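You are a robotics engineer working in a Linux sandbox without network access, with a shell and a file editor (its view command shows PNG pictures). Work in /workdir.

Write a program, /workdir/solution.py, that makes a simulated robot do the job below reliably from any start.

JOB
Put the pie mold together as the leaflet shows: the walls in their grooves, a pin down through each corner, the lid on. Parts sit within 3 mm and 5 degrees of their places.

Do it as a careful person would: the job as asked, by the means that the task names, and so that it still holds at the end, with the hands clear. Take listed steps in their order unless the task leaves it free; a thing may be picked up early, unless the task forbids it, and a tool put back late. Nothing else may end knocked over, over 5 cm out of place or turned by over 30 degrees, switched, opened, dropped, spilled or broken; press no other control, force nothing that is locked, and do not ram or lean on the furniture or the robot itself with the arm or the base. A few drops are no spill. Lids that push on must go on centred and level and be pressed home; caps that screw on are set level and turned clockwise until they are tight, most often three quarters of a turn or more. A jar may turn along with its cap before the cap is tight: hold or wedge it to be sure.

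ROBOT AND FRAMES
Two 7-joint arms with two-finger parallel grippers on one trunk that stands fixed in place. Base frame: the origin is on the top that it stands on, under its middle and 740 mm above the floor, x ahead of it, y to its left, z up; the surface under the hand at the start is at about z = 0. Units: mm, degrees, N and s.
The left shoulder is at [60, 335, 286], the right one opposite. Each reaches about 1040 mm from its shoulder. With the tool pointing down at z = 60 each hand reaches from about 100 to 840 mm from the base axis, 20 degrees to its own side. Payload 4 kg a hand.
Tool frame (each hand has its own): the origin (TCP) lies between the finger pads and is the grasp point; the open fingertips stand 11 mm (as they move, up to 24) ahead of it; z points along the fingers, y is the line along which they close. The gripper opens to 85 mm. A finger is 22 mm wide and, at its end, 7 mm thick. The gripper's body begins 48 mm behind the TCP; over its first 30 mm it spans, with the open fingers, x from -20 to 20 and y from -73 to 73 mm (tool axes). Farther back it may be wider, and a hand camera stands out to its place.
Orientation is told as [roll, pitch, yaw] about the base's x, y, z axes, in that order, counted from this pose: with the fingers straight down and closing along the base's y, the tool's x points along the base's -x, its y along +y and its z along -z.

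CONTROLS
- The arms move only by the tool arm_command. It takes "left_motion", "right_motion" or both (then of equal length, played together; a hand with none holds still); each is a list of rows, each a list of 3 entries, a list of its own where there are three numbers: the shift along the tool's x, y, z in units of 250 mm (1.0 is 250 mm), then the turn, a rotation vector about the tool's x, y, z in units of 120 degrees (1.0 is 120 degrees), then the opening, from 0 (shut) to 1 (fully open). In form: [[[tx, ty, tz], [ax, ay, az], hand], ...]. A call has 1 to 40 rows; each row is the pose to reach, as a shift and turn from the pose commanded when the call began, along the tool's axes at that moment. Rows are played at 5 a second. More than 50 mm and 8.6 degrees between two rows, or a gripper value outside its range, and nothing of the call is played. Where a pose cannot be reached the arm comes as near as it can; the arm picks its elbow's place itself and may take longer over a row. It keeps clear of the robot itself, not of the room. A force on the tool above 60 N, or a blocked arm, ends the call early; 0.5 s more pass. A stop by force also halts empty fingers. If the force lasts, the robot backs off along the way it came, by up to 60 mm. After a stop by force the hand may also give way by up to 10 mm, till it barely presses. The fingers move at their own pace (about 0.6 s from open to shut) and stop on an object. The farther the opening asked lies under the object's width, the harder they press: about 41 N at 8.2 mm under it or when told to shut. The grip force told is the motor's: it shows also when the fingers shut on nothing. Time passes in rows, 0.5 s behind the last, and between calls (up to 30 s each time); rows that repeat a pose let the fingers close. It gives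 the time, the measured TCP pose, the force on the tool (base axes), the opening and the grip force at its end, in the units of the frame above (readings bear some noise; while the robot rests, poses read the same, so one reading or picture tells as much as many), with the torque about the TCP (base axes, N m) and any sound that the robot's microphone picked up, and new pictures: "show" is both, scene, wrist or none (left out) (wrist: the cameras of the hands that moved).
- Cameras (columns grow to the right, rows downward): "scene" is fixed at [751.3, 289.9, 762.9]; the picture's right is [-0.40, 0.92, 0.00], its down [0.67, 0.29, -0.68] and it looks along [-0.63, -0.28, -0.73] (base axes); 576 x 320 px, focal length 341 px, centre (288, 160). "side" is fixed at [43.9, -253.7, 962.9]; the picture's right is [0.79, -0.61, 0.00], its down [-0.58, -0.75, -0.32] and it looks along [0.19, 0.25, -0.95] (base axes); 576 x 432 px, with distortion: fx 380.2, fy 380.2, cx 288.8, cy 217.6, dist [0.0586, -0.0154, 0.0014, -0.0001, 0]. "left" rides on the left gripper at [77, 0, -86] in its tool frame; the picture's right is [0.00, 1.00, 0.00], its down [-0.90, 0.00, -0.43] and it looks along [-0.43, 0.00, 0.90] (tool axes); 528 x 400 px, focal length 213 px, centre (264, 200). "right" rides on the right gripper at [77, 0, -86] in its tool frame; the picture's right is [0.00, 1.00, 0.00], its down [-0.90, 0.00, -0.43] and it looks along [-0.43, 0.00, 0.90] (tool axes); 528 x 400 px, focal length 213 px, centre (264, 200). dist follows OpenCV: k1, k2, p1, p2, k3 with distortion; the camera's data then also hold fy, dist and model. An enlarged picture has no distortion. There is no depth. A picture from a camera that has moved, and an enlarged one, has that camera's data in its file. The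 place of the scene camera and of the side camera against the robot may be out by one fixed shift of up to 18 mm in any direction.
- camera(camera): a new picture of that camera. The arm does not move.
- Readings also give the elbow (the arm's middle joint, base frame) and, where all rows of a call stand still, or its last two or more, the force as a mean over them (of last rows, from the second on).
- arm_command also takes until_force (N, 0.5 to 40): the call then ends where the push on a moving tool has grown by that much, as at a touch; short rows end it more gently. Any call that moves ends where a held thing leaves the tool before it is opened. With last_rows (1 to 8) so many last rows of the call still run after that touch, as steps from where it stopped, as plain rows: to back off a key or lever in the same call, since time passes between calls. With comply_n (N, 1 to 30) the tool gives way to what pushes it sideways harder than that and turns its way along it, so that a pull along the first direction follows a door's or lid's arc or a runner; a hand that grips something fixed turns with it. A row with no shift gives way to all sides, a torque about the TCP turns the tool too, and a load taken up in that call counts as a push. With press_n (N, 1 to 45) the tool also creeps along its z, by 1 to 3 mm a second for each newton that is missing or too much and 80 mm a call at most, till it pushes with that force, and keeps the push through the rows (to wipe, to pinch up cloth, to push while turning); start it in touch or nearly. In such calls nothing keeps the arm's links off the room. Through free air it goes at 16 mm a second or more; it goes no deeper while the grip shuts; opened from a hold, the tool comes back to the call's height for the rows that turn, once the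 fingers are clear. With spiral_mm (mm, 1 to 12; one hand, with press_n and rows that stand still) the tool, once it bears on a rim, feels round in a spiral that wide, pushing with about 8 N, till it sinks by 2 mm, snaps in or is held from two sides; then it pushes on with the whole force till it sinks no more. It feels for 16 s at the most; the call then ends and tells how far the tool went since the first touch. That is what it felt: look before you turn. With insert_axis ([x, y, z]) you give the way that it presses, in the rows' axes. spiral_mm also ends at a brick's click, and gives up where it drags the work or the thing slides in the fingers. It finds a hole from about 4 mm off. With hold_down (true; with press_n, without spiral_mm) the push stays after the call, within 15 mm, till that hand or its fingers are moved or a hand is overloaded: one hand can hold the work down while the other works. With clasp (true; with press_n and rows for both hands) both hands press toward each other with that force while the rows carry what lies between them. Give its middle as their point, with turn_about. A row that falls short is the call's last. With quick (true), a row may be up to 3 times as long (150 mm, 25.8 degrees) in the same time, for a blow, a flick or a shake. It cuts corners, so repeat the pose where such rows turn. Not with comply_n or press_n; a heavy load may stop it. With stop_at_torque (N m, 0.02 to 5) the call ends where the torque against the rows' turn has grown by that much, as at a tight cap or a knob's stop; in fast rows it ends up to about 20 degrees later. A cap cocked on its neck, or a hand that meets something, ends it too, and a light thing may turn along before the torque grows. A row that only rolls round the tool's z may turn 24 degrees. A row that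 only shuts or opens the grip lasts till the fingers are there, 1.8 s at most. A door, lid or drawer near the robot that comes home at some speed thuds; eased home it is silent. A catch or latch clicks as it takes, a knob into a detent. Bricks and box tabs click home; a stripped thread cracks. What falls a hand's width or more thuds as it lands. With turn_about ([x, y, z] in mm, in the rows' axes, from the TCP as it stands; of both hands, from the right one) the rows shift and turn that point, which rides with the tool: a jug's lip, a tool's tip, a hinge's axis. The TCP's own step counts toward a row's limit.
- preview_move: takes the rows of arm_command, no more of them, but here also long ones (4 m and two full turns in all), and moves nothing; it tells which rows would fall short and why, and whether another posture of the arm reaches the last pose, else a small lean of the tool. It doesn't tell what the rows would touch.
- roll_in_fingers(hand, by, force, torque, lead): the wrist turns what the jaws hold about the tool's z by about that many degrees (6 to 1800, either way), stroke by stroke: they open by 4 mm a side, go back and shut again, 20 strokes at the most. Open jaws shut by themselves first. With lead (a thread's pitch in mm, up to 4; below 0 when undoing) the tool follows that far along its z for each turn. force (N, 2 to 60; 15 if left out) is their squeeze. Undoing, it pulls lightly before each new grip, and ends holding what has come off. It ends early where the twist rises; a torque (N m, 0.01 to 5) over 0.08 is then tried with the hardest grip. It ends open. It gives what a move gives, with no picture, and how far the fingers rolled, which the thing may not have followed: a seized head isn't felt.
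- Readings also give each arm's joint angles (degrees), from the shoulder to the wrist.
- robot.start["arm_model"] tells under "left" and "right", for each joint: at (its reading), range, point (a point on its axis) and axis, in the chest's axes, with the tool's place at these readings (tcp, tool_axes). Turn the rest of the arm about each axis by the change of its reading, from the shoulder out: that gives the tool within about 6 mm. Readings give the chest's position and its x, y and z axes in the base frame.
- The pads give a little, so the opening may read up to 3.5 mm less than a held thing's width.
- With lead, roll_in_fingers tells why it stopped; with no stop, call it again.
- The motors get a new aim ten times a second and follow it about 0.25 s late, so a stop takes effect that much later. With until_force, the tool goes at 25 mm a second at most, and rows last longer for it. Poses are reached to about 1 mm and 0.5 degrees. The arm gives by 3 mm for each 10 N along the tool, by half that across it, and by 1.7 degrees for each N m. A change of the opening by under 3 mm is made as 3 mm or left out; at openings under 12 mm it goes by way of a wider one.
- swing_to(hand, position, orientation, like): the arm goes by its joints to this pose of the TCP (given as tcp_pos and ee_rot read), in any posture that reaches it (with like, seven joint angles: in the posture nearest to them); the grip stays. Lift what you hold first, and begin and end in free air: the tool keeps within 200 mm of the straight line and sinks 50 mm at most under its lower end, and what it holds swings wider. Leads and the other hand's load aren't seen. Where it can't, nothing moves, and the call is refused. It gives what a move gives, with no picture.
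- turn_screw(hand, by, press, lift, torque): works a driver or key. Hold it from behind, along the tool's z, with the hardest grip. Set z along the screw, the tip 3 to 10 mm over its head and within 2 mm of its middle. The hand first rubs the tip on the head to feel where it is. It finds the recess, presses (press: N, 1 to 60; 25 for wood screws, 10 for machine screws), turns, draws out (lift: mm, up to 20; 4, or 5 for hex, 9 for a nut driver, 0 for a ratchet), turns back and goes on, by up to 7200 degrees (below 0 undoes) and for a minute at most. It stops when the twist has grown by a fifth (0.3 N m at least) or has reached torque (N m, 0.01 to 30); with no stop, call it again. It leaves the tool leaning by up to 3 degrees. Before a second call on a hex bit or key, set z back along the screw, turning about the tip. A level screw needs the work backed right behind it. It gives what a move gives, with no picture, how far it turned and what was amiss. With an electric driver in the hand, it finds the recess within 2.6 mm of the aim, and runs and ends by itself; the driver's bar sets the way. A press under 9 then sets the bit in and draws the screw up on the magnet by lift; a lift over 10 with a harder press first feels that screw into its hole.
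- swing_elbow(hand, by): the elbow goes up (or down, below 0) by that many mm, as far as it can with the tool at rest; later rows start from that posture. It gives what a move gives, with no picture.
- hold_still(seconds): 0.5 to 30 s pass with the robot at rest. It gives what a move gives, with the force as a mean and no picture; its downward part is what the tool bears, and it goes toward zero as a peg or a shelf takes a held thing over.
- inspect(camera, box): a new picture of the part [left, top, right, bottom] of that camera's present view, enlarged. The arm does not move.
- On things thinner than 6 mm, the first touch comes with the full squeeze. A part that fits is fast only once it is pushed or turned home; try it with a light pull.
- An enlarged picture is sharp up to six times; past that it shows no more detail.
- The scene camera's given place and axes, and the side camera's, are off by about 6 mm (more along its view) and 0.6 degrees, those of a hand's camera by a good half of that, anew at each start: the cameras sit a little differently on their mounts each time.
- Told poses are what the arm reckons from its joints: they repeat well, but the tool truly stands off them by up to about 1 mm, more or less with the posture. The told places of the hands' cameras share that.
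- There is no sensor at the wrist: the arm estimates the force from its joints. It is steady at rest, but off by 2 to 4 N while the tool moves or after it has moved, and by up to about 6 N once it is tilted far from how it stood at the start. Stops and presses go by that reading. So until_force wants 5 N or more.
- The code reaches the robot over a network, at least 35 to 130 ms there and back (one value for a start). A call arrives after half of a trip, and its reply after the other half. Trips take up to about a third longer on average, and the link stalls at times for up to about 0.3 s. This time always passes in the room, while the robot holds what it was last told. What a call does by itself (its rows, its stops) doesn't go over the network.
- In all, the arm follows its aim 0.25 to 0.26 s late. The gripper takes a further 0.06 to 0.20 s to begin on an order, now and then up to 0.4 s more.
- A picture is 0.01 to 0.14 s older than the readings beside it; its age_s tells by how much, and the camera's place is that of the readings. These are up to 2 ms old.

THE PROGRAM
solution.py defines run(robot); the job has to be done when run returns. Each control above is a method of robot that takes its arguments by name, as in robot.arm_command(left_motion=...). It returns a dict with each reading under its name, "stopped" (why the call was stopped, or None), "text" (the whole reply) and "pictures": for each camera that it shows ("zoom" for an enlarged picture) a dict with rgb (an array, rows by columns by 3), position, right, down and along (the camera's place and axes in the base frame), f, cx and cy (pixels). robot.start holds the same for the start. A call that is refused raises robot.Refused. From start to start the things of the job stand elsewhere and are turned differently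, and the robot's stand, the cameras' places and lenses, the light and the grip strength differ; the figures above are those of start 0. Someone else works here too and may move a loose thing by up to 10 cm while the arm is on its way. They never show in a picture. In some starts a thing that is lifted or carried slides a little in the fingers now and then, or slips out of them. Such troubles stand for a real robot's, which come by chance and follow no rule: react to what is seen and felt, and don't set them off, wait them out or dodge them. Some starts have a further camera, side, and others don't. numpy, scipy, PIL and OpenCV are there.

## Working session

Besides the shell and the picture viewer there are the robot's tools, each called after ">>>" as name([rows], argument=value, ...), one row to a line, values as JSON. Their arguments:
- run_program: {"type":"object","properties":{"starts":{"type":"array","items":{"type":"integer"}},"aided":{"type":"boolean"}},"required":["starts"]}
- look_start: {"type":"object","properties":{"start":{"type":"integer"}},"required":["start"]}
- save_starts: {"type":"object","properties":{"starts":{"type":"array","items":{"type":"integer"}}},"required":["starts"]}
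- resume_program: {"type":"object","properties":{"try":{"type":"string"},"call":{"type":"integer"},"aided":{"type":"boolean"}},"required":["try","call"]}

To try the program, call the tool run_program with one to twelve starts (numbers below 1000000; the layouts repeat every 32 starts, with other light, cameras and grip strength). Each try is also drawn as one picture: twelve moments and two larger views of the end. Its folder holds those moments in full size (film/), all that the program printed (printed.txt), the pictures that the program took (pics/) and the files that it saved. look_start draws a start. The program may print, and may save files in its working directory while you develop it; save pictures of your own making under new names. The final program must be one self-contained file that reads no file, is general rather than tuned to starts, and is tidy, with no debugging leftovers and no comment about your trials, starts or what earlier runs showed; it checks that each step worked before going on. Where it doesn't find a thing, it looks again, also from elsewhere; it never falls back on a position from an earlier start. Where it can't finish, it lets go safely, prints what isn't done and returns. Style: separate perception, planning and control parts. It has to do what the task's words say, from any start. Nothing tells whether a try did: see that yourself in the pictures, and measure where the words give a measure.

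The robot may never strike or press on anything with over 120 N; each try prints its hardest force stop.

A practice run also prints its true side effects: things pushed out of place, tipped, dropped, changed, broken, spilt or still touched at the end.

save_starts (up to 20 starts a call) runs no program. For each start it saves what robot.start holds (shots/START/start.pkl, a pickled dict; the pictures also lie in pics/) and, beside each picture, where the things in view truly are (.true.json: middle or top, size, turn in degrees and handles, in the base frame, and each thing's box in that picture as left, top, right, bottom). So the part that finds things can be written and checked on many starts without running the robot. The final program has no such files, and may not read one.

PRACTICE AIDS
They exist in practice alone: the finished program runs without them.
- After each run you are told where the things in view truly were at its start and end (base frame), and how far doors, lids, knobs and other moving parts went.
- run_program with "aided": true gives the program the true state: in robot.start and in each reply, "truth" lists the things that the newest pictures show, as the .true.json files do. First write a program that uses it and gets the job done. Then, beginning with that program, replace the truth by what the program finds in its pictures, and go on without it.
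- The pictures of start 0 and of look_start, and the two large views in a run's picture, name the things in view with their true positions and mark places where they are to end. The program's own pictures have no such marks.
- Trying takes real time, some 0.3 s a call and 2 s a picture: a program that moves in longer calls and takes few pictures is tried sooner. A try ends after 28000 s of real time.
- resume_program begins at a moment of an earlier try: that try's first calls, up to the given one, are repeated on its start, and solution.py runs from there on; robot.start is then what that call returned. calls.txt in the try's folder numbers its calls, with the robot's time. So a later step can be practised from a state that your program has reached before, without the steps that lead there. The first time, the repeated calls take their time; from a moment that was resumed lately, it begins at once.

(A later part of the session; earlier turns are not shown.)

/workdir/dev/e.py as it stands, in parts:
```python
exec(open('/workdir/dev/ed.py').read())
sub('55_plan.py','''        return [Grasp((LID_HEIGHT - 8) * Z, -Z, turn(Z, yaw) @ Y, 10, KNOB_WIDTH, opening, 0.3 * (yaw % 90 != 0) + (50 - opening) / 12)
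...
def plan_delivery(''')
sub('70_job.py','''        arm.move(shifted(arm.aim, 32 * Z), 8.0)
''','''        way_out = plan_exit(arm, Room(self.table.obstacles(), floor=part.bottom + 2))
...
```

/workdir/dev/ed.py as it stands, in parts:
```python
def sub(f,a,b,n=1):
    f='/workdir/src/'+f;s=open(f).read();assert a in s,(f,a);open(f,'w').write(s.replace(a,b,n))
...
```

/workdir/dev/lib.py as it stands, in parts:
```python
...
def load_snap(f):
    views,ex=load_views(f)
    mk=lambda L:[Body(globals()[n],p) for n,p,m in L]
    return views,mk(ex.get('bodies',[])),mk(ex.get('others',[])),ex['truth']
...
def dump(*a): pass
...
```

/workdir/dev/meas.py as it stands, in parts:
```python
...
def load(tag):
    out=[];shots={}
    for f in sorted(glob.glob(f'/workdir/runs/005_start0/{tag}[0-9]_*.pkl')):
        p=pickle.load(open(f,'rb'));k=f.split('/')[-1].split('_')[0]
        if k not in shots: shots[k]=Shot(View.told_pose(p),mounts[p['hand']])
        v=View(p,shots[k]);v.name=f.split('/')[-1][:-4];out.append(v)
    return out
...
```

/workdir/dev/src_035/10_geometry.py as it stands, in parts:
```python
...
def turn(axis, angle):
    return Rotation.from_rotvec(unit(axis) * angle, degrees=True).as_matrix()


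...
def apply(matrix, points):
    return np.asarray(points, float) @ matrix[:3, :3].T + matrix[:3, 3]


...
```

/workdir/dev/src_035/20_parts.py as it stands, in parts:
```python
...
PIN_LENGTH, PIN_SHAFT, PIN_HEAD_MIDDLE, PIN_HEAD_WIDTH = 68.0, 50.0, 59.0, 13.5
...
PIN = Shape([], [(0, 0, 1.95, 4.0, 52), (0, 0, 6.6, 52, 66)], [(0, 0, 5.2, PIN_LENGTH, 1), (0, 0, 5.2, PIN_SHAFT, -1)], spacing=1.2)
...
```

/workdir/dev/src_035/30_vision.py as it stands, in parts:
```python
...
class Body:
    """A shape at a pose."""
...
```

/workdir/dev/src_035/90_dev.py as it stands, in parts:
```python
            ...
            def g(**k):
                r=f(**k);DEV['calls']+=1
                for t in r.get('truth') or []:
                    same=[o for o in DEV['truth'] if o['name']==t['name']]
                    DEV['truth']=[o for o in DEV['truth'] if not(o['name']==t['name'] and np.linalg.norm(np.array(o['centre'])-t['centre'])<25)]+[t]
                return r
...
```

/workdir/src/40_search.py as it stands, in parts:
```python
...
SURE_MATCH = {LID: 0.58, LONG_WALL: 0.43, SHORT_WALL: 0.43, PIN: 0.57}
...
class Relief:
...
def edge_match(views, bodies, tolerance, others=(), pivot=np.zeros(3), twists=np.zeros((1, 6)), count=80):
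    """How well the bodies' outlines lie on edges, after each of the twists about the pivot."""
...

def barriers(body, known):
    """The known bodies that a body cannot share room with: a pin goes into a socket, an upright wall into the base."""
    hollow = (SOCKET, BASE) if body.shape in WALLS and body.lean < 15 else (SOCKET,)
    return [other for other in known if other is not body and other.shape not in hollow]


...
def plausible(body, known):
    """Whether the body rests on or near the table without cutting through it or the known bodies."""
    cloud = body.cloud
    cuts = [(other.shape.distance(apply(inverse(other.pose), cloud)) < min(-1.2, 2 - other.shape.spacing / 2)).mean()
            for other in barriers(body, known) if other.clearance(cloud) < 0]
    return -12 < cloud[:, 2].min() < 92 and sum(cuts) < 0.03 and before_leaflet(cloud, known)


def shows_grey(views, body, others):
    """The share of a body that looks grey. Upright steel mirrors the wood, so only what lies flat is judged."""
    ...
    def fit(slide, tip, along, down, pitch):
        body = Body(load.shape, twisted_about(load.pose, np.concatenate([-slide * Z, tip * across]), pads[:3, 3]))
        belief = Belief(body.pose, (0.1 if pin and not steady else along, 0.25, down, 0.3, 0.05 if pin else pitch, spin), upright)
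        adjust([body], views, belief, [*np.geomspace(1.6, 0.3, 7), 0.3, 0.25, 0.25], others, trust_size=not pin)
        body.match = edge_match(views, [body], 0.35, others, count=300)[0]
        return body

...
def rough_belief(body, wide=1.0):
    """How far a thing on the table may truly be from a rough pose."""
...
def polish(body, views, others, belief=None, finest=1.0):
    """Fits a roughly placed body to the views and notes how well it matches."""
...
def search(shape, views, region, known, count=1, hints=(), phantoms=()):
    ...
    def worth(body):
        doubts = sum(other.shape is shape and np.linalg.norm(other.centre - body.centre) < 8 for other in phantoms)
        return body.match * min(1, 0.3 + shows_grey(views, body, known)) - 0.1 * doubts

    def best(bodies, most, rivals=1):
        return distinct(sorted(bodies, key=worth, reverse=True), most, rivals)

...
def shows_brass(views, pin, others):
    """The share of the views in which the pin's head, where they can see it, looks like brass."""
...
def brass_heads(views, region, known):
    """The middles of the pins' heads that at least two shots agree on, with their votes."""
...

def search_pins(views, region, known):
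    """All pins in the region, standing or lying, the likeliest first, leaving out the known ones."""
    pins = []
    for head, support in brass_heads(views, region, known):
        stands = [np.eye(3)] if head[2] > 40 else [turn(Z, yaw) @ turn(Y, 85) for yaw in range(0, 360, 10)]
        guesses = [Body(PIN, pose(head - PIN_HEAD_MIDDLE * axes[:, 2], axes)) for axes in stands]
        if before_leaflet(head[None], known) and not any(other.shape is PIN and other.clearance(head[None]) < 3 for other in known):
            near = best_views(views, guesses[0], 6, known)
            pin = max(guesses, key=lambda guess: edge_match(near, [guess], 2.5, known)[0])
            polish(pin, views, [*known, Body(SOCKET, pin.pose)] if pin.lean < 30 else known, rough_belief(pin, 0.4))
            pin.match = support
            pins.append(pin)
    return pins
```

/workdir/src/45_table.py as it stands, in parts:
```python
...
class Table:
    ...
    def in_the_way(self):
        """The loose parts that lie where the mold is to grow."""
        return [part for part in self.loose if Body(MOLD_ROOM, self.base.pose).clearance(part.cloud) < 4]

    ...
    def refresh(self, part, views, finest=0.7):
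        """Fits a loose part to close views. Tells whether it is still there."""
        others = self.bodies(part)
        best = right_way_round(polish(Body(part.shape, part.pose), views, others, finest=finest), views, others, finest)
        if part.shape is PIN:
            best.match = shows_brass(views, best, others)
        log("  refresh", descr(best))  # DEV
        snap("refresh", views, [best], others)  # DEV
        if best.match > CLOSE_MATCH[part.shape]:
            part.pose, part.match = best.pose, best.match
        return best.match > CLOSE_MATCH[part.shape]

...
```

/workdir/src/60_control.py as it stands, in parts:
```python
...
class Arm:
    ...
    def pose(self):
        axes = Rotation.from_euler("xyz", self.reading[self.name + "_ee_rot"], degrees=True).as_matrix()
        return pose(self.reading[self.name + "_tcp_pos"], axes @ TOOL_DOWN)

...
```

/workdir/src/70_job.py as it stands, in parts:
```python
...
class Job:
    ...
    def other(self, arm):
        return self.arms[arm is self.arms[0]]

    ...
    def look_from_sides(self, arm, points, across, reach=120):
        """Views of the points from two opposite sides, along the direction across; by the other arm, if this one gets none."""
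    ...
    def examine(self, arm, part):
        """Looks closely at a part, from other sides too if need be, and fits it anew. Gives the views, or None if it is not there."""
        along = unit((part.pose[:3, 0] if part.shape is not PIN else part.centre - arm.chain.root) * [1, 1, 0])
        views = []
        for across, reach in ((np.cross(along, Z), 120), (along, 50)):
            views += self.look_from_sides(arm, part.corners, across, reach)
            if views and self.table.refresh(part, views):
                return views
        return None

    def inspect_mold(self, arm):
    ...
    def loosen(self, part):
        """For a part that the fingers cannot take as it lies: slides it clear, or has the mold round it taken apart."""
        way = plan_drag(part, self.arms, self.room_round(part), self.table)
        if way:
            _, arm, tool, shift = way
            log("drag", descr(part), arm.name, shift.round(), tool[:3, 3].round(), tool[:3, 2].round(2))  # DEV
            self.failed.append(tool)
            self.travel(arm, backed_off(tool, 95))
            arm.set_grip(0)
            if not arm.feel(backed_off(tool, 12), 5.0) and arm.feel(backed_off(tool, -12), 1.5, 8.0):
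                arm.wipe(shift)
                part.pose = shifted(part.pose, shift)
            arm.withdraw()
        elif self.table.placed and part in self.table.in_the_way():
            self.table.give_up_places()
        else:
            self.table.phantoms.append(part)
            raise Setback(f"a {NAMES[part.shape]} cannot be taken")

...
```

View /workdir/dev/m.png

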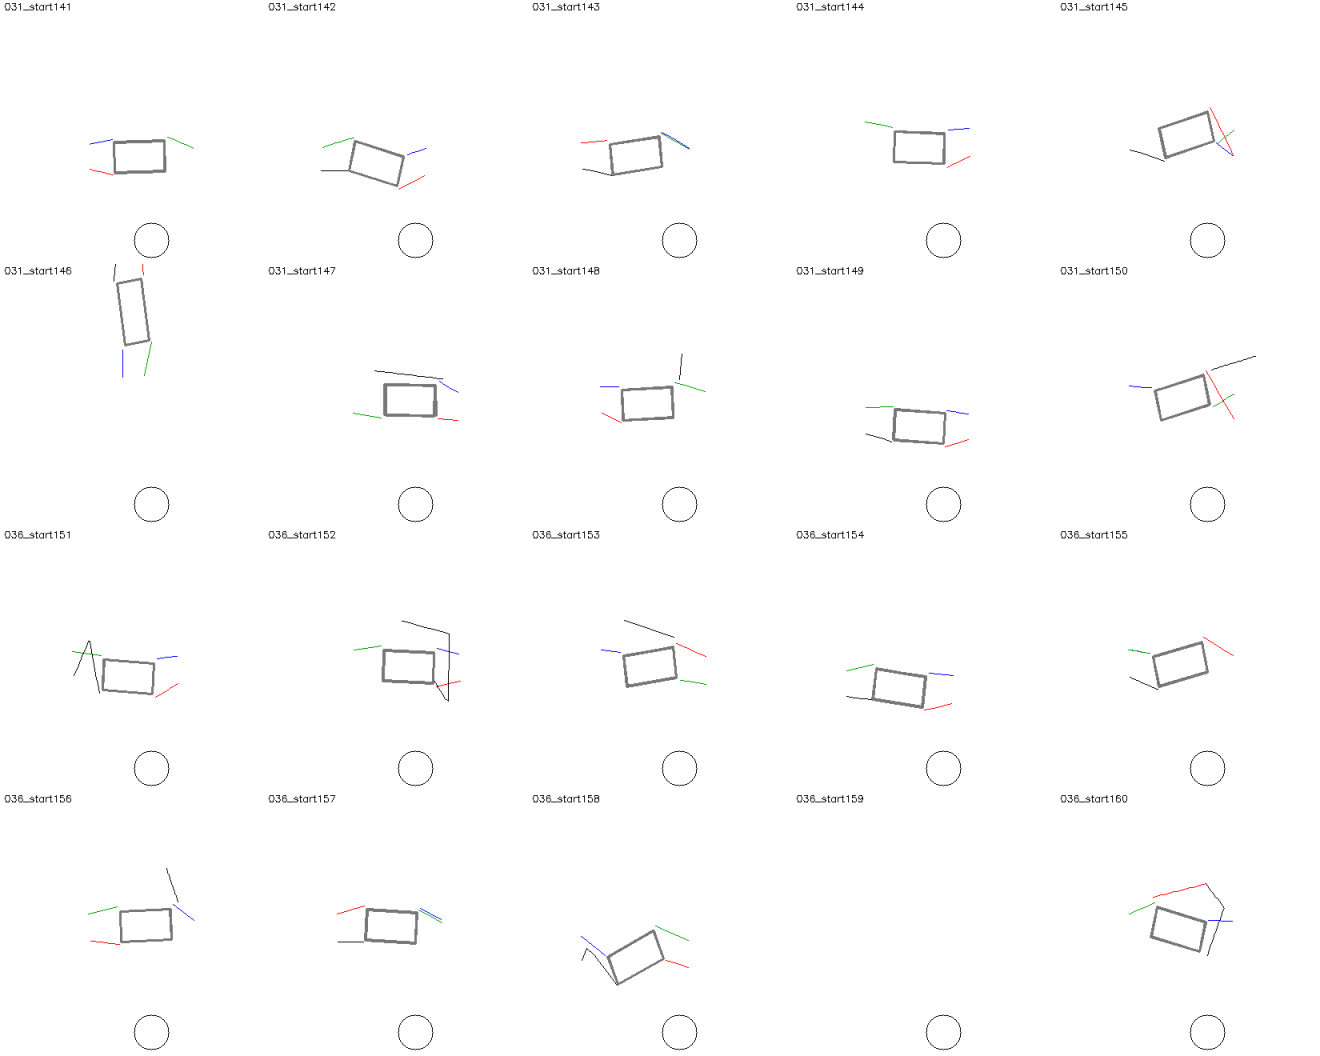

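```bash
cd /workdir; cat > dev/t_pin2.py <<'EOF'
exec(open('/workdir/dev/lib.py').read())
rows=[]
for f in sorted(glob.glob('/workdir/runs/03[1-6]_start*/*_refresh.pkl')+glob.glob('/workdir/runs/02[6-9]_start*/*_refresh.pkl')):
    d=pickle.load(open(f,'rb'))['extra']
    n,p,m=d['bodies'][0]
    if n!='PIN': continue
    b=Body(PIN,p)
    ts=[t for t in d['truth'] if t['name']=='corner pin']
    if not ts: continue
    near=[t for t in ts if np.linalg.norm(np.array(t['centre'])-b.centre)<45]
    if not near: continue
    t=min(near,key=lambda t:np.linalg.norm(np.array(t['centre'])-b.centre))
    err=np.linalg.norm(np.array(t['centre'])-b.centre)
    rows.append((f,err,b.lean,t['tilt'],m,b.centre,t['centre']))
print(len(rows),'lying',sum(r[3]>30 for r in rows))
for r in rows:
    if r[1]>3.5 or abs(r[2]-r[3])>6: print(r[0][14:],'err %.1f lean %.0f true %.0f m %.2f'%r[1:5],r[5].round(),np.round(r[6]))
pickle.dump(rows,open('/workdir/dev/pinrows.pkl','wb'))
print(t)
EOF
python dev/t_pin2.py; sed -n 60,244p src/30_vision.py
```

```text
366 lying 123
026_start69/043_refresh.pkl err 4.7 lean 7 true 2 m 0.75 [165. -27.  41.] [161. -29.  42.]
028_start128/049_refresh.pkl err 39.8 lean 85 true 90 m 0.00 [285. 138.  11.] [255. 113.  14.]
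028_start128/050_refresh.pkl err 38.3 lean 90 true 90 m 0.00 [285. 137.  12.] [255. 113.  14.]
028_start128/184_refresh.pkl err 8.4 lean 0 true 1 m 0.00 [348.  93.  42.] [350.  91.  34.]
028_start128/185_refresh.pkl err 8.7 lean 1 true 1 m 0.00 [347.  92.  42.] [350.  91.  34.]
028_start132/097_refresh.pkl err 10.1 lean 3 true 3 m 0.00 [247. 186.  52.] [257. 188.  54.]
028_start132/098_refresh.pkl err 6.9 lean 6 true 3 m 0.00 [251. 186.  58.] [257. 188.  54.]
028_start132/164_refresh.pkl err 5.7 lean 93 true 85 m 0.00 [ 371. -105.   19.] [ 367. -105.   15.]
028_start132/165_refresh.pkl err 4.1 lean 92 true 85 m 0.00 [ 368. -107.   19.] [ 367. -105.   15.]
028_start135/065_refresh.pkl err 6.0 lean 84 true 90 m 1.00 [255.  79.   9.] [253.  76.  14.]
028_start135/071_refresh.pkl err 11.0 lean 4 true 0 m 0.00 [257.  -3.  50.] [254. -13.  54.]
028_start135/072_refresh.pkl err 12.8 lean 4 true 0 m 0.00 [257.  -1.  51.] [254. -13.  54.]
031_start141/060_refresh.pkl err 7.8 lean 1 true 2 m 0.00 [ 159. -137.   42.] [ 161. -129.   42.]
031_start141/061_refresh.pkl err 7.4 lean 1 true 2 m 0.00 [ 161. -136.   42.] [ 161. -129.   42.]
031_start141/071_refresh.pkl err 6.9 lean 16 true 0 m 0.00 [249. 120.  49.] [252. 124.  54.]
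031_start141/072_refresh.pkl err 7.0 lean 4 true 0 m 0.00 [251. 124.  47.] [252. 124.  54.]
031_start141/073_refresh.pkl err 16.8 lean 4 true 0 m 0.38 [270. -37.  58.] [256. -46.  54.]
031_start141/074_refresh.pkl err 4.3 lean 6 true 0 m 0.00 [256. -42.  52.] [256. -46.  54.]
031_start144/062_refresh.pkl err 6.5 lean 86 true 90 m 0.75 [-26. 146.  12.] [-29. 145.   7.]
031_start148/072_refresh.pkl err 13.1 lean 9 true 5 m 0.00 [278. 190.  53.] [291. 188.  54.]
031_start148/073_refresh.pkl err 13.6 lean 15 true 5 m 0.00 [283. 199.  52.] [291. 188.  54.]
031_start148/074_refresh.pkl err 12.4 lean 11 true 8 m 0.00 [207.   5.  43.] [207.  13.  53.]
031_start148/075_refresh.pkl err 14.3 lean 13 true 8 m 0.00 [206.   2.  44.] [207.  13.  53.]
031_start148/076_refresh.pkl err 7.1 lean 18 true 3 m 0.00 [198. 178.  51.] [202. 183.  54.]
031_start148/077_refresh.pkl err 12.5 lean 10 true 3 m 0.00 [206. 172.  51.] [202. 183.  54.]
031_start148/093_refresh.pkl err 6.1 lean 104 true 90 m 0.88 [213. -11.  13.] [213.  -9.   7.]
031_start148/108_refresh.pkl err 10.1 lean 2 true 1 m 0.75 [127.  -9.  42.] [133.  -7.  50.]
031_start148/111_refresh.pkl err 11.6 lean 5 true 1 m 0.75 [125.  -8.  42.] [133.  -7.  50.]
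031_start150/069_refresh.pkl err 43.4 lean 80 true 75 m 1.00 [297.  -1.   8.] [335.  20.  10.]
031_start150/083_refresh.pkl err 44.8 lean 78 true 90 m 0.00 [301.   5.  -2.] [343.  17.   7.]
036_start151/067_refresh.pkl err 5.3 lean 9 true 1 m 1.00 [179.  -5.  55.] [180. -10.  54.]
036_start151/068_refresh.pkl err 4.0 lean 6 true 1 m 0.88 [267. -13.  55.] [269. -16.  54.]
036_start151/077_refresh.pkl err 7.9 lean 16 true 1 m 0.88 [186.  -5.  55.] [180. -10.  54.]
036_start151/078_refresh.pkl err 3.5 lean 9 true 1 m 0.88 [271. -13.  54.] [269. -16.  54.]
036_start151/085_refresh.pkl err 3.5 lean 8 true 1 m 0.88 [271. -13.  54.] [269. -16.  54.]
036_start152/085_refresh.pkl err 12.3 lean 2 true 72 m 0.50 [285. 181.  42.] [281. 172.  34.]
036_start152/089_refresh.pkl err 19.7 lean 22 true 72 m 1.00 [287. 184.  20.] [281. 172.  34.]
036_start152/093_refresh.pkl err 24.1 lean 23 true 72 m 1.00 [288. 186.  16.] [281. 172.  34.]
036_start152/097_refresh.pkl err 21.7 lean 17 true 72 m 1.00 [288. 186.  19.] [281. 172.  34.]
036_start152/101_refresh.pkl err 23.6 lean 25 true 72 m 1.00 [288. 185.  16.] [281. 172.  34.]
036_start160/041_refresh.pkl err 20.4 lean 10 true 44 m 1.00 [304. 169.  15.] [308. 186.  25.]
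036_start160/043_refresh.pkl err 18.2 lean 12 true 44 m 1.00 [303. 171.  15.] [308. 186.  25.]
036_start160/054_refresh.pkl err 38.4 lean 80 true 44 m 1.00 [297. 149.  27.] [307. 186.  25.]
036_start160/113_refresh.pkl err 15.2 lean 86 true 75 m 0.25 [269. -36.  19.] [257. -36.  10.]
036_start160/114_refresh.pkl err 15.2 lean 83 true 75 m 0.31 [269. -36.  19.] [257. -36.  10.]
036_start160/119_refresh.pkl err 10.6 lean 90 true 75 m 1.00 [264. -34.  17.] [257. -36.  10.]
036_start160/121_refresh.pkl err 11.1 lean 92 true 75 m 0.62 [265. -34.  17.] [257. -36.  10.]
{'name': 'corner pin', 'centre': [371.0, 49.0, 7.0], 'size': [14.0, 14.0, 68.0], 'yaw': 180.0, 'tilt': 90, 'foot_top_z': [-3.0, 16.0]}
        shade = self.shade()
        yellow = (shade[..., 0] + shade[..., 1]) / 2 - shade[..., 2]
        mask = (yellow > max(np.percentile(yellow, 65), 0.25) + 0.33) & (shade[..., 0] - shade[..., 1] < 0.6 * yellow)
        return cv2.morphologyEx(mask.astype(np.uint8), cv2.MORPH_CLOSE, np.ones((3, 3))) > 0

    def glare(self):
        """The small bright spots, such as a pin's head makes where it mirrors a lamp."""
        green = self.shade()[..., 1]
        _, labels, stats, _ = cv2.connectedComponentsWithStats((green > np.median(green) + 0.25).astype(np.uint8))
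        return (stats[:, cv2.CC_STAT_AREA] < (self.focal / 20) ** 2)[labels]

    def grey(self):
        """The pixels that are much less red than the wood."""
        warmth = self.shade() @ [1, 0, -1]
        return warmth < np.percentile(warmth[::3, ::3], 80) - 0.14

    @staticmethod
    def told_pose(picture):
        axes = np.stack([picture["right"], picture["down"], picture["along"]], 1)
        return pose(picture["position"], Rotation.from_matrix(axes).as_matrix())

    @property
    def eye(self):
        return self.shot.pose[:3, 3]

    def project(self, points):
        """Pixels and depths of points in the base frame."""
        local = apply(inverse(self.shot.pose), points)
        depth = np.maximum(local[..., 2], 1e-3)
        return self.middle + self.focal * local[..., :2] / depth[..., None], depth

    def contains(self, pixels, margin=2):
        return ((pixels > margin) & (pixels < self.size - 1 - margin)).all(-1)

    def rays(self, pixels):
        local = np.concatenate([(np.asarray(pixels) - self.middle) / self.focal, np.ones(np.shape(pixels)[:-1] + (1,))], -1)
        return local @ self.shot.pose[:3, :3].T

    def on_level(self, pixels, height):
        rays = self.rays(pixels)
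        return self.eye + rays * ((height - self.eye[2]) / np.minimum(rays[..., 2:], -1e-3))

    def sees(self, points, others=()):
        """Which of the points are in the picture, and not behind the hand or the other bodies."""
        eye = self.eye
        pixels, depth = self.project(points)
        keep = self.contains(pixels) & (depth > 20)
        for other in [*others, *self.shot.hand]:
            if keep.any():
                lifted = points[keep] + (10 if other.shape is LEAFLET else 0.6) * unit(eye - points[keep])
                keep[keep] = ~other.hides(lifted, eye)
        return keep

    def may_see(self, body):
        pixel, depth = self.project(body.centre)
        return depth > 1 and self.contains(pixel, -1.5 * self.focal * body.shape.radius / depth)

    def outline(self, body, others=()):
        """The body's edges that show here: points, pixels, their normals, depths and weights."""
        points, along, contour = body.shape.outline(apply(inverse(body.pose), self.eye))
        points, along = apply(body.pose, points), along @ body.pose[:3, :3].T
        keep = self.sees(points, [other for other in others if other is not body])
        points, along = points[keep], along[keep]
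        pixels, depth = self.project(points)
        tangent = unit(self.project(points + 0.5 * along)[0] - pixels)
        return points, pixels, tangent[:, ::-1] * [-1, 1], depth, np.where(contour[keep], 1.0, 0.5)

    def edge_strength(self, pixels, normals):
        """How strong an edge runs through each pixel across its normal."""
        energy = cv2.remap(self.energy, pixels.astype(np.float32), None, cv2.INTER_LINEAR)
        doubled = np.stack([normals[..., 0] ** 2 - normals[..., 1] ** 2, 2 * normals[..., 0] * normals[..., 1]], -1)
        return np.sqrt(np.maximum((energy * doubled).sum(-1), 0))

    def edge_offsets(self, pixels, normals, spread):
        """For each pixel: where along its normal an edge lies, within about spread, and how surely."""
        steps = np.arange(-np.ceil(2.5 * spread.max()) - 1, np.ceil(2.5 * spread.max()) + 1.1, 0.67)
        line = (pixels[:, None] + steps[:, None] * normals[:, None]).astype(np.float32)
        tangent = (normals[:, None, ::-1] * [-1.5, 1.5]).astype(np.float32)
        energy = sum(cv2.remap(self.energy, line + side * tangent, None, cv2.INTER_LINEAR) for side in (-1, 0, 1)) / 3
        doubled = np.stack([normals[:, 0] ** 2 - normals[:, 1] ** 2, 2 * normals[:, 0] * normals[:, 1]], 1)
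        aligned = (energy * doubled[:, None]).sum(2)
        strength = np.sqrt(np.maximum(3 * aligned - 2 * np.linalg.norm(energy, axis=2), 0))
        before, here, after = strength[:, :-2], strength[:, 1:-1], strength[:, 2:]
        peak = (here > before) & (here >= after)
        offsets = steps[1:-1] + 0.335 * (before - after) / np.minimum(before - 2 * here + after, -1e-9) * peak
        weights = peak * here ** 3 / (here ** 3 + (2.5 * self.grain) ** 3) * np.exp(-0.5 * (offsets / spread[:, None]) ** 2)
        best = weights.argmax(1)
        rows = np.arange(len(best))
        share = weights ** 2
        return (share * offsets).sum(1) / (share.sum(1) + 1e-12), weights[rows, best]


class Body:
    """A shape at a pose."""

    def __init__(self, shape, place):
        self.shape, self.pose, self.match = shape, place, 0.0

    @property
    def centre(self):
        return apply(self.pose, self.shape.centre)

    def hides(self, points, eye):
        centre, rays = self.centre - eye, points - eye
        share = np.clip(rays @ centre / (rays * rays).sum(1), 0, 1)
        hidden = np.linalg.norm(share[:, None] * rays - centre, axis=1) < self.shape.radius
        if hidden.any():
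            back = inverse(self.pose)
            hidden[hidden] = self.shape.hides(apply(back, points[hidden]), apply(back, eye))
        return hidden

    @property
    def cloud(self):
        return apply(self.pose, self.shape.cloud)

    @property
    def corners(self):
        return apply(self.pose, list(itertools.product(*self.shape.bounds.T)))

    @property
    def bottom(self):
        return self.cloud[:, 2].min()

    @property
    def lean(self):
        return angle_between(self.pose[:3, 2], Z)

    def clearance(self, points, enough=30.0):
        """How near the points come to the body (below 0 inside), up to enough."""
        points = apply(inverse(self.pose), points)
        points = points[((points > self.shape.bounds[0] - enough) & (points < self.shape.bounds[1] + enough)).all(1)]
        return min(self.shape.distance(points).min(), enough) if len(points) else enough


class Belief:
    """Where a body is thought to be, and by how much (mm, degrees) that may be off along a frame's axes."""

    def __init__(self, anchor, spreads, frame=None):
        frame = pose(anchor[:3, 3]) if frame is None else frame
        self.anchor, self.pivot = anchor, frame[:3, 3]
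        self.scatter = np.kron(np.eye(2), frame[:3, :3]) * np.asarray(spreads, float)

    def stiffness(self, point):
        """The inverse covariance of twists about the point."""
        root = np.linalg.inv(carry_over(self.pivot, point) @ self.scatter)
        return root.T @ root


def edge_evidence(view, body, others, reach, pivot):
    """Normal equations for a twist of the body about the pivot, from the edges within about reach (mm) of its outline."""
    points, pixels, normals, depth, weights = view.outline(body, others)
    if len(points) < 4:
        return np.zeros((6, 6)), np.zeros(6)
    scale = view.focal / depth
    spread = np.maximum(reach * scale, 0.9)
    offsets, sure = view.edge_offsets(pixels, normals, spread)
    slope = -(normals * (pixels - view.middle)).sum(1, keepdims=True) / view.focal
    push = scale[:, None] * np.hstack([normals, slope]) @ view.shot.pose[:3, :3].T
    jacobian = np.hstack([push, np.cross(points - pivot, push) * np.pi / 180])
    trust = weights * sure / (0.5 ** 2 + (0.35 * scale) ** 2 + (0.5 * spread) ** 2) / 4
    return (jacobian.T * trust) @ jacobian, jacobian.T @ (trust * offsets)


def adjust(bodies, views, belief, reaches, others=(), trust_size=True):
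    """Moves the bodies together until their outlines lie on the pictures' edges; the belief is about the first.

    Unless trust_size is set, how large a body looks tells nothing of its distance.
    """
    for reach in reaches:
        pivot = bodies[0].pose[:3, 3]
        matrix = belief.stiffness(pivot)
        vector = matrix @ twist_between(bodies[0].pose, belief.anchor)
        for view, body in itertools.product(views, bodies):
            if view.may_see(body):
                stiffness, pull = edge_evidence(view, body, others, reach, pivot)
                if not trust_size:
                    ray = np.concatenate([unit(belief.pivot - view.eye), np.zeros(3)])
                    share = stiffness @ ray / (ray @ stiffness @ ray + 0.01)
                    stiffness, pull = stiffness - np.outer(share, stiffness @ ray), pull - share * (ray @ pull)
                matrix, vector = matrix + stiffness, vector + pull
        step = np.linalg.solve(matrix + 0.05 / (0.5 + reach) * np.eye(6), vector)
        for body in bodies:
            body.pose = twisted_about(body.pose, step, pivot)
```

```bash
cd /workdir; cat > dev/t_pin3.py <<'EOF'
exec(open('/workdir/dev/lib.py').read())
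rows=pickle.load(open('/workdir/dev/pinrows.pkl','rb'))
def swept(pin,views,others):
    head=apply(pin.pose,PIN_HEAD_MIDDLE*Z)
    region=head[:2]+np.array([[-20],[20]])
    heads=brass_heads(views,region,others)
    if heads: head=min((h for h,_ in heads),key=lambda h:np.linalg.norm(h-head))
    stands=[turn(Z,yaw)@turn(Y,lean) for lean in range(10,131,10) for yaw in np.arange(0,360,10/np.sin(np.radians(lean)))]
    gs=[Body(PIN,pose(head-PIN_HEAD_MIDDLE*a[:,2],a)) for a in stands]
    gs=[g for g in gs if g.pose[2,3]>-6]
    gs.sort(key=lambda g:-edge_match(views,[g],2.0,others)[0])
    fits=[polish(g,views,others,rough_belief(g,0.5),0.7) for g in gs[:3]]
    return max(fits,key=lambda g:g.match)
sel=[r for r in rows if (r[1]>3.5 or abs(r[2]-r[3])>6) and r[4]>0.2]
rng=np.random.default_rng(0)
good=[r for r in rows if r not in sel and r[4]>.43] if 0 else [r for r in rows if not(r[1]>3.5 or abs(r[2]-r[3])>6) and r[4]>.43]
sel+=[good[i] for i in rng.choice(len(good),40,replace=False)]
for r in sel:
    views,(b,),others,T=load_snap(r[0])
    t0=time.time()
    m0=edge_match(views,[b],0.84,others)[0]
    s=swept(b,views,others)
    print(r[0][14:-12],'true %3d | old err %4.1f lean %3.0f m %.2f | new err %4.1f lean %3.0f m %.2f brass %.2f plaus %d  %.1fs'%(r[3],r[1],r[2],m0,np.linalg.norm(s.centre-r[6]),s.lean,s.match,shows_brass(views,s,others),plausible(s,others),time.time()-t0))
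EOF
python dev/t_pin3.py
```

```text
026_start69/043 true   2 | old err  4.7 lean   7 m 0.63 | new err  3.3 lean  11 m 0.62 brass 0.88 plaus 1  2.1s
028_start135/065 true  90 | old err  6.0 lean  84 m 0.72 | new err  2.6 lean  90 m 0.73 brass 1.00 plaus 0  1.7s
031_start141/073 true   0 | old err 16.8 lean   4 m 0.22 | new err 42.0 lean 119 m 0.28 brass 0.38 plaus 1  2.1s
031_start144/062 true  90 | old err  6.5 lean  86 m 0.78 | new err  7.0 lean  90 m 0.77 brass 0.50 plaus 1  0.9s
031_start148/093 true  90 | old err  6.1 lean 104 m 0.65 | new err  6.2 lean 104 m 0.65 brass 0.88 plaus 1  1.5s
031_start148/108 true   1 | old err 10.1 lean   2 m 0.48 | new err  0.7 lean   1 m 0.86 brass 1.00 plaus 0  2.5s
031_start148/111 true   1 | old err 11.6 lean   5 m 0.47 | new err  0.7 lean   1 m 0.85 brass 1.00 plaus 0  2.5s
031_start150/069 true  75 | old err 43.4 lean  80 m 0.53 | new err  1.2 lean  77 m 0.80 brass 1.00 plaus 1  1.7s
036_start151/067 true   1 | old err  5.3 lean   9 m 0.55 | new err  0.8 lean   4 m 0.65 brass 0.80 plaus 0  2.5s
036_start151/068 true   1 | old err  4.0 lean   6 m 0.66 | new err  4.5 lean   7 m 0.63 brass 0.88 plaus 0  2.5s
036_start151/077 true   1 | old err  7.9 lean  16 m 0.57 | new err 36.3 lean  92 m 0.55 brass 0.88 plaus 1  2.4s
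036_start151/078 true   1 | old err  3.5 lean   9 m 0.61 | new err  3.5 lean   9 m 0.60 brass 0.88 plaus 0  2.5s
036_start151/085 true   1 | old err  3.5 lean   8 m 0.60 | new err  3.5 lean   9 m 0.60 brass 0.88 plaus 0  2.4s
036_start152/085 true  72 | old err 12.3 lean   2 m 0.43 | new err  0.3 lean  72 m 0.82 brass 0.88 plaus 1  2.0s
036_start152/089 true  72 | old err 19.7 lean  22 m 0.69 | new err  0.3 lean  72 m 0.80 brass 0.75 plaus 1  2.0s
036_start152/093 true  72 | old err 24.1 lean  23 m 0.66 | new err  2.0 lean  69 m 0.81 brass 0.88 plaus 1  2.1s
036_start152/097 true  72 | old err 21.7 lean  17 m 0.66 | new err  0.4 lean  72 m 0.82 brass 0.88 plaus 1  2.0s
036_start152/101 true  72 | old err 23.6 lean  25 m 0.69 | new err  0.9 lean  71 m 0.80 brass 0.88 plaus 1  1.9s
036_start160/041 true  44 | old err 20.4 lean  10 m 0.49 | new err  3.0 lean  46 m 0.77 brass 1.00 plaus 1  2.3s
036_start160/043 true  44 | old err 18.2 lean  12 m 0.70 | new err  1.6 lean  45 m 0.82 brass 1.00 plaus 1  2.2s
036_start160/054 true  44 | old err 38.4 lean  80 m 0.39 | new err 32.5 lean 111 m 0.41 brass 1.00 plaus 1  1.9s
036_start160/113 true  75 | old err 15.2 lean  86 m 0.48 | new err 50.5 lean 106 m 0.50 brass 0.75 plaus 1  1.6s
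036_start160/114 true  75 | old err 15.2 lean  83 m 0.50 | new err 50.5 lean 105 m 0.51 brass 0.75 plaus 1  3.1s
036_start160/119 true  75 | old err 10.6 lean  90 m 0.45 | new err  1.6 lean  73 m 0.74 brass 0.88 plaus 1  1.7s
036_start160/121 true  75 | old err 11.1 lean  92 m 0.45 | new err  0.7 lean  74 m 0.73 brass 0.88 plaus 1  1.8s
036_start152/063 true 100 | old err  0.4 lean  99 m 0.80 | new err  0.4 lean  99 m 0.81 brass 0.88 plaus 1  1.6s
031_start143/093 true  85 | old err  1.0 lean  83 m 0.77 | new err  1.0 lean  84 m 0.78 brass 1.00 plaus 1  1.8s
031_start144/065 true  90 | old err  0.5 lean  89 m 0.61 | new err  1.1 lean  87 m 0.63 brass 0.75 plaus 1  1.5s
031_start144/078 true  90 | old err  1.3 lean  88 m 0.77 | new err  1.7 lean  88 m 0.78 brass 0.75 plaus 1  0.8s
031_start150/135 true   2 | old err  0.5 lean   2 m 0.83 | new err  0.8 lean   3 m 0.82 brass 1.00 plaus 1  2.4s
026_start79/037 true   2 | old err  0.6 lean   2 m 0.85 | new err  2.4 lean   5 m 0.79 brass 0.88 plaus 1  2.4s
026_start68/032 true   2 | old err  0.9 lean   2 m 0.87 | new err  1.2 lean   6 m 0.84 brass 0.88 plaus 1  2.4s
036_start153/056 true   2 | old err  0.5 lean   2 m 0.88 | new err  1.1 lean   3 m 0.86 brass 1.00 plaus 1  2.2s
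031_start150/048 true   2 | old err  0.3 lean   2 m 0.86 | new err  1.6 lean   5 m 0.83 brass 0.75 plaus 1  2.2s
028_start132/074 true   4 | old err  2.6 lean   7 m 0.52 | new err 34.7 lean  77 m 0.43 brass 0.56 plaus 1  4.1s
026_start71/064 true   2 | old err  0.5 lean   2 m 0.89 | new err  2.8 lean   7 m 0.81 brass 0.88 plaus 1  2.2s
031_start146/038 true   2 | old err  0.7 lean   2 m 0.86 | new err  1.0 lean   5 m 0.83 brass 1.00 plaus 1  2.2s
026_start69/047 true   2 | old err  0.7 lean   2 m 0.87 | new err  0.4 lean   3 m 0.86 brass 1.00 plaus 1  2.2s
028_start129/041 true   2 | old err  0.7 lean   2 m 0.86 | new err  1.0 lean   4 m 0.82 brass 0.75 plaus 1  2.2s
031_start143/064 true  90 | old err  0.8 lean  90 m 0.81 | new err  0.8 lean  90 m 0.81 brass 1.00 plaus 1  1.5s
036_start156/057 true  94 | old err  0.6 lean  93 m 0.74 | new err  0.6 lean  93 m 0.74 brass 1.00 plaus 1  1.8s
026_start78/040 true   2 | old err  0.4 lean   2 m 0.87 | new err  1.7 lean   4 m 0.83 brass 0.75 plaus 1  2.3s
026_start71/058 true   2 | old err  0.5 lean   2 m 0.88 | new err  2.0 lean   5 m 0.84 brass 0.75 plaus 1  2.4s
026_start79/047 true   2 | old err  1.6 lean   4 m 0.69 | new err  1.9 lean   4 m 0.66 brass 1.00 plaus 1  2.3s
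031_start142/086 true   2 | old err  1.7 lean   5 m 0.72 | new err  2.9 lean   7 m 0.69 brass 1.00 plaus 0  2.2s
031_start144/099 true  90 | old err  1.4 lean  92 m 0.72 | new err  1.5 lean  92 m 0.72 brass 0.75 plaus 1  1.4s
036_start152/057 true   2 | old err  0.7 lean   2 m 0.86 | new err  1.7 lean   4 m 0.84 brass 0.75 plaus 1  2.1s
031_start148/088 true  90 | old err  2.3 lean  89 m 0.58 | new err  2.3 lean  95 m 0.61 brass 0.88 plaus 1  1.3s
031_start150/129 true   4 | old err  0.2 lean   4 m 0.86 | new err  0.6 lean   4 m 0.85 brass 1.00 plaus 1  2.0s
031_start141/043 true   2 | old err  0.8 lean   2 m 0.88 | new err  2.7 lean   7 m 0.74 brass 0.88 plaus 1  2.2s
028_start132/093 true   0 | old err  2.6 lean   5 m 0.67 | new err  1.5 lean   3 m 0.73 brass 1.00 plaus 0  2.3s
031_start144/075 true  90 | old err  0.5 lean  92 m 0.71 | new err  0.6 lean  92 m 0.71 brass 0.75 plaus 1  1.4s
031_start143/070 true   0 | old err  1.0 lean   0 m 0.83 | new err  1.2 lean   1 m 0.83 brass 0.88 plaus 0  2.3s
036_start152/105 true  72 | old err  1.4 lean  69 m 0.80 | new err  1.5 lean  69 m 0.82 brass 0.88 plaus 1  1.9s
031_start147/101 true  90 | old err  1.0 lean  89 m 0.73 | new err  1.0 lean  89 m 0.73 brass 1.00 plaus 1  1.7s
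036_start155/043 true   2 | old err  1.9 lean   2 m 0.59 | new err  1.6 lean   7 m 0.62 brass 0.88 plaus 1  2.2s
028_start128/166 true   2 | old err  0.3 lean   2 m 0.88 | new err  1.7 lean   4 m 0.86 brass 0.75 plaus 1  2.2s
035_start141/003 true   2 | old err  0.4 lean   2 m 0.87 | new err  1.5 lean   5 m 0.86 brass 1.00 plaus 1  2.2s
031_start144/038 true   2 | old err  0.5 lean   2 m 0.87 | new err  0.8 lean   3 m 0.87 brass 0.75 plaus 1  2.2s
026_start66/041 true   2 | old err  0.6 lean   2 m 0.88 | new err  2.0 lean   4 m 0.86 brass 1.00 plaus 1  2.2s
028_start134/049 true  90 | old err  1.7 lean  92 m 0.77 | new err  1.6 lean  92 m 0.78 brass 1.00 plaus 1  1.6s
028_start132/167 true   1 | old err  0.8 lean   1 m 0.80 | new err  1.5 lean   3 m 0.79 brass 0.75 plaus 0  2.3s
032_start148/001 true 101 | old err  2.2 lean 102 m 0.75 | new err 22.6 lean  74 m 0.60 brass 0.67 plaus 1  2.1s
031_start144/102 true  90 | old err  0.8 lean  92 m 0.71 | new err  0.8 lean  92 m 0.72 brass 0.75 plaus 1  1.5s
031_start145/061 true   2 | old err  0.7 lean   2 m 0.71 | new err  2.2 lean   5 m 0.70 brass 1.00 plaus 1  2.3s
```

```bash
cd /workdir; cat > /tmp/e4.py <<'EOF'
exec(open('/workdir/dev/ed.py').read())
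sub('40_search.py','''def search_pins(views, region, known):''','''def right_way_up(pin, views, others, finest):
    """The pin as it was fitted; or, where that matches clearly better, pointing another way from its head."""
    if pin.match > 0.75:
        return pin
    head = apply(pin.pose, PIN_HEAD_MIDDLE * Z)
    heads = [seen for seen, _ in brass_heads(views, head[:2] + np.array([[-20], [20]]), others)]
    head = min(heads, key=lambda seen: np.linalg.norm(seen - head), default=head)
    stands = [turn(Z, yaw) @ turn(Y, lean) for lean in range(10, 131, 10) for yaw in np.arange(0, 360, 10 / np.sin(np.radians(lean)))]
    guesses = [Body(PIN, pose(head - PIN_HEAD_MIDDLE * axes[:, 2], axes)) for axes in stands]
    guesses = sorted((guess for guess in guesses if guess.pose[2, 3] > -6), key=lambda guess: -edge_match(views, [guess], 2.0, others)[0])
    fits = [polish(guess, views, others, rough_belief(guess, 0.5), finest) for guess in guesses[:3]]
    return max([pin, *(fit for fit in fits if fit.match > max(pin.match + 0.07, 0.6))], key=lambda fit: fit.match)


def search_pins(views, region, known):''')
sub('45_table.py','''            best.match = shows_brass(views, best, others)
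''','''            best = right_way_up(best, views, others, finest)
            best.match = min(best.match, shows_brass(views, best, others))
''')
sub('70_job.py','''        views = []
        for across, reach in ((np.cross(along, Z), 120), (along, 50)):
            views += self.look_from_sides(arm, part.corners, across, reach)
            if views and self.table.refresh(part, views):
                return views
        return None
''','''        views, there = [], False
        for across, reach in ((np.cross(along, Z), 120), (along, 50)):
            views += self.look_from_sides(arm, part.corners, across, reach)
            there |= bool(views) and self.table.refresh(part, views)
            if there and part.match > SURE_MATCH[part.shape]:
                break
        return views if there else None
''')
sub('40_search.py','''        doubts = sum(other.shape is shape and np.linalg.norm(other.centre - body.centre) < 8 for other in phantoms)
        return body.match * min(1, 0.3 + shows_grey(views, body, known)) - 0.1 * doubts
''','''        return body.match * min(1, 0.3 + shows_grey(views, body, known)) - 0.1 * likenesses(body, phantoms)
''')
sub('40_search.py','''def barriers(body, known):''','''def likenesses(body, others):
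    """How many of the others are of the body's kind and at its spot."""
    return sum(other.shape is body.shape and np.linalg.norm(other.centre - body.centre) < 8 for other in others)


def barriers(body, known):''')
sub('70_job.py','''        elif self.table.placed and part in self.table.in_the_way():
''','''        elif self.table.placed and part in self.table.in_the_way() and likenesses(part, self.table.phantoms):
''')
sub('70_job.py','''        """For a part that the fingers cannot take as it lies: slides it clear, or has the mold round it taken apart."""''',
 '''        """For a part that the fingers cannot take as it lies: slides it clear; at the second time, has the mold round it taken apart."""''')
EOF
python /tmp/e4.py && python dev/lint.py; cat > dev/t_pin4.py <<'EOF'
exec(open('/workdir/dev/lib.py').read())
rows=pickle.load(open('/workdir/dev/pinrows.pkl','rb'))
ms=[];n=0
for r in rows:
    views,(b,),others,T=load_snap(r[0])
    b.match=m0=edge_match(views,[b],0.84,others)[0]
    s=right_way_up(b,views,others,0.7);m=min(s.match,shows_brass(views,s,others))
    err=np.linalg.norm(s.centre-r[6])
    if s is not b or (m>.43)!=(r[4]>.43) or (err>4 and m>.43): print(r[0][14:-12],'true %3d | old err %4.1f lean %3.0f m %.2f br %.2f| new err %4.1f lean %3.0f m %.2f -> %.2f'%(r[3],r[1],r[2],m0,r[4],err,s.lean,s.match,m))
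    if err<3: ms.append(m)
print(np.percentile(ms,[0,1,2,5,10,25,50]),np.mean(np.array(ms)<.57))
EOF
time python dev/t_pin4.py
```

```text
undefined set()
unused ['run', 'persistent_id', 'persistent_load']
attrs {'CELL', 'STOREY', '__dict__'}
026_start69/043 true   2 | old err  4.7 lean   7 m 0.63 br 0.75| new err  4.7 lean   7 m 0.63 -> 0.63
028_start135/065 true  90 | old err  6.0 lean  84 m 0.72 br 1.00| new err  6.0 lean  84 m 0.72 -> 0.72
031_start143/079 true   2 | old err  2.3 lean   3 m 0.66 br 1.00| new err  0.8 lean   3 m 0.73 -> 0.73
031_start144/062 true  90 | old err  6.5 lean  86 m 0.78 br 0.75| new err  6.5 lean  86 m 0.78 -> 0.75
031_start148/075 true   8 | old err 14.3 lean  13 m 0.39 br 0.00| new err 49.9 lean  89 m 0.62 -> 0.62
031_start148/093 true  90 | old err  6.1 lean 104 m 0.65 br 0.88| new err  6.1 lean 104 m 0.65 -> 0.65
031_start148/108 true   1 | old err 10.1 lean   2 m 0.48 br 0.75| new err  0.7 lean   1 m 0.86 -> 0.86
031_start148/111 true   1 | old err 11.6 lean   5 m 0.47 br 0.75| new err  0.7 lean   1 m 0.85 -> 0.85
031_start150/069 true  75 | old err 43.4 lean  80 m 0.53 br 1.00| new err  1.2 lean  77 m 0.80 -> 0.80
031_start150/083 true  90 | old err 44.8 lean  78 m 0.42 br 0.00| new err  1.0 lean  89 m 0.77 -> 0.77
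036_start151/067 true   1 | old err  5.3 lean   9 m 0.55 br 1.00| new err  0.8 lean   4 m 0.65 -> 0.65
036_start151/068 true   1 | old err  4.0 lean   6 m 0.66 br 0.88| new err  4.0 lean   6 m 0.66 -> 0.66
036_start151/077 true   1 | old err  7.9 lean  16 m 0.57 br 0.88| new err  7.9 lean  16 m 0.57 -> 0.57
036_start152/085 true  72 | old err 12.3 lean   2 m 0.43 br 0.50| new err  0.3 lean  72 m 0.82 -> 0.82
036_start152/089 true  72 | old err 19.7 lean  22 m 0.69 br 1.00| new err  0.3 lean  72 m 0.80 -> 0.75
036_start152/093 true  72 | old err 24.1 lean  23 m 0.66 br 1.00| new err  2.0 lean  69 m 0.81 -> 0.81
036_start152/097 true  72 | old err 21.7 lean  17 m 0.66 br 1.00| new err  0.4 lean  72 m 0.82 -> 0.82
036_start152/101 true  72 | old err 23.6 lean  25 m 0.69 br 1.00| new err  0.9 lean  71 m 0.80 -> 0.80
036_start160/041 true  44 | old err 20.4 lean  10 m 0.49 br 1.00| new err  3.0 lean  46 m 0.77 -> 0.77
036_start160/043 true  44 | old err 18.2 lean  12 m 0.70 br 1.00| new err  1.6 lean  45 m 0.82 -> 0.82
036_start160/054 true  44 | old err 38.4 lean  80 m 0.39 br 1.00| new err 38.4 lean  80 m 0.39 -> 0.39
036_start160/119 true  75 | old err 10.6 lean  90 m 0.45 br 1.00| new err  1.6 lean  73 m 0.74 -> 0.74
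036_start160/121 true  75 | old err 11.1 lean  92 m 0.45 br 0.62| new err  0.7 lean  74 m 0.73 -> 0.73
[0.   0.48 0.59 0.68 0.71 0.75 0.77] 0.018072289156626505
real	4m21.860s
user	4m21.306s
sys	0m1.171s
```

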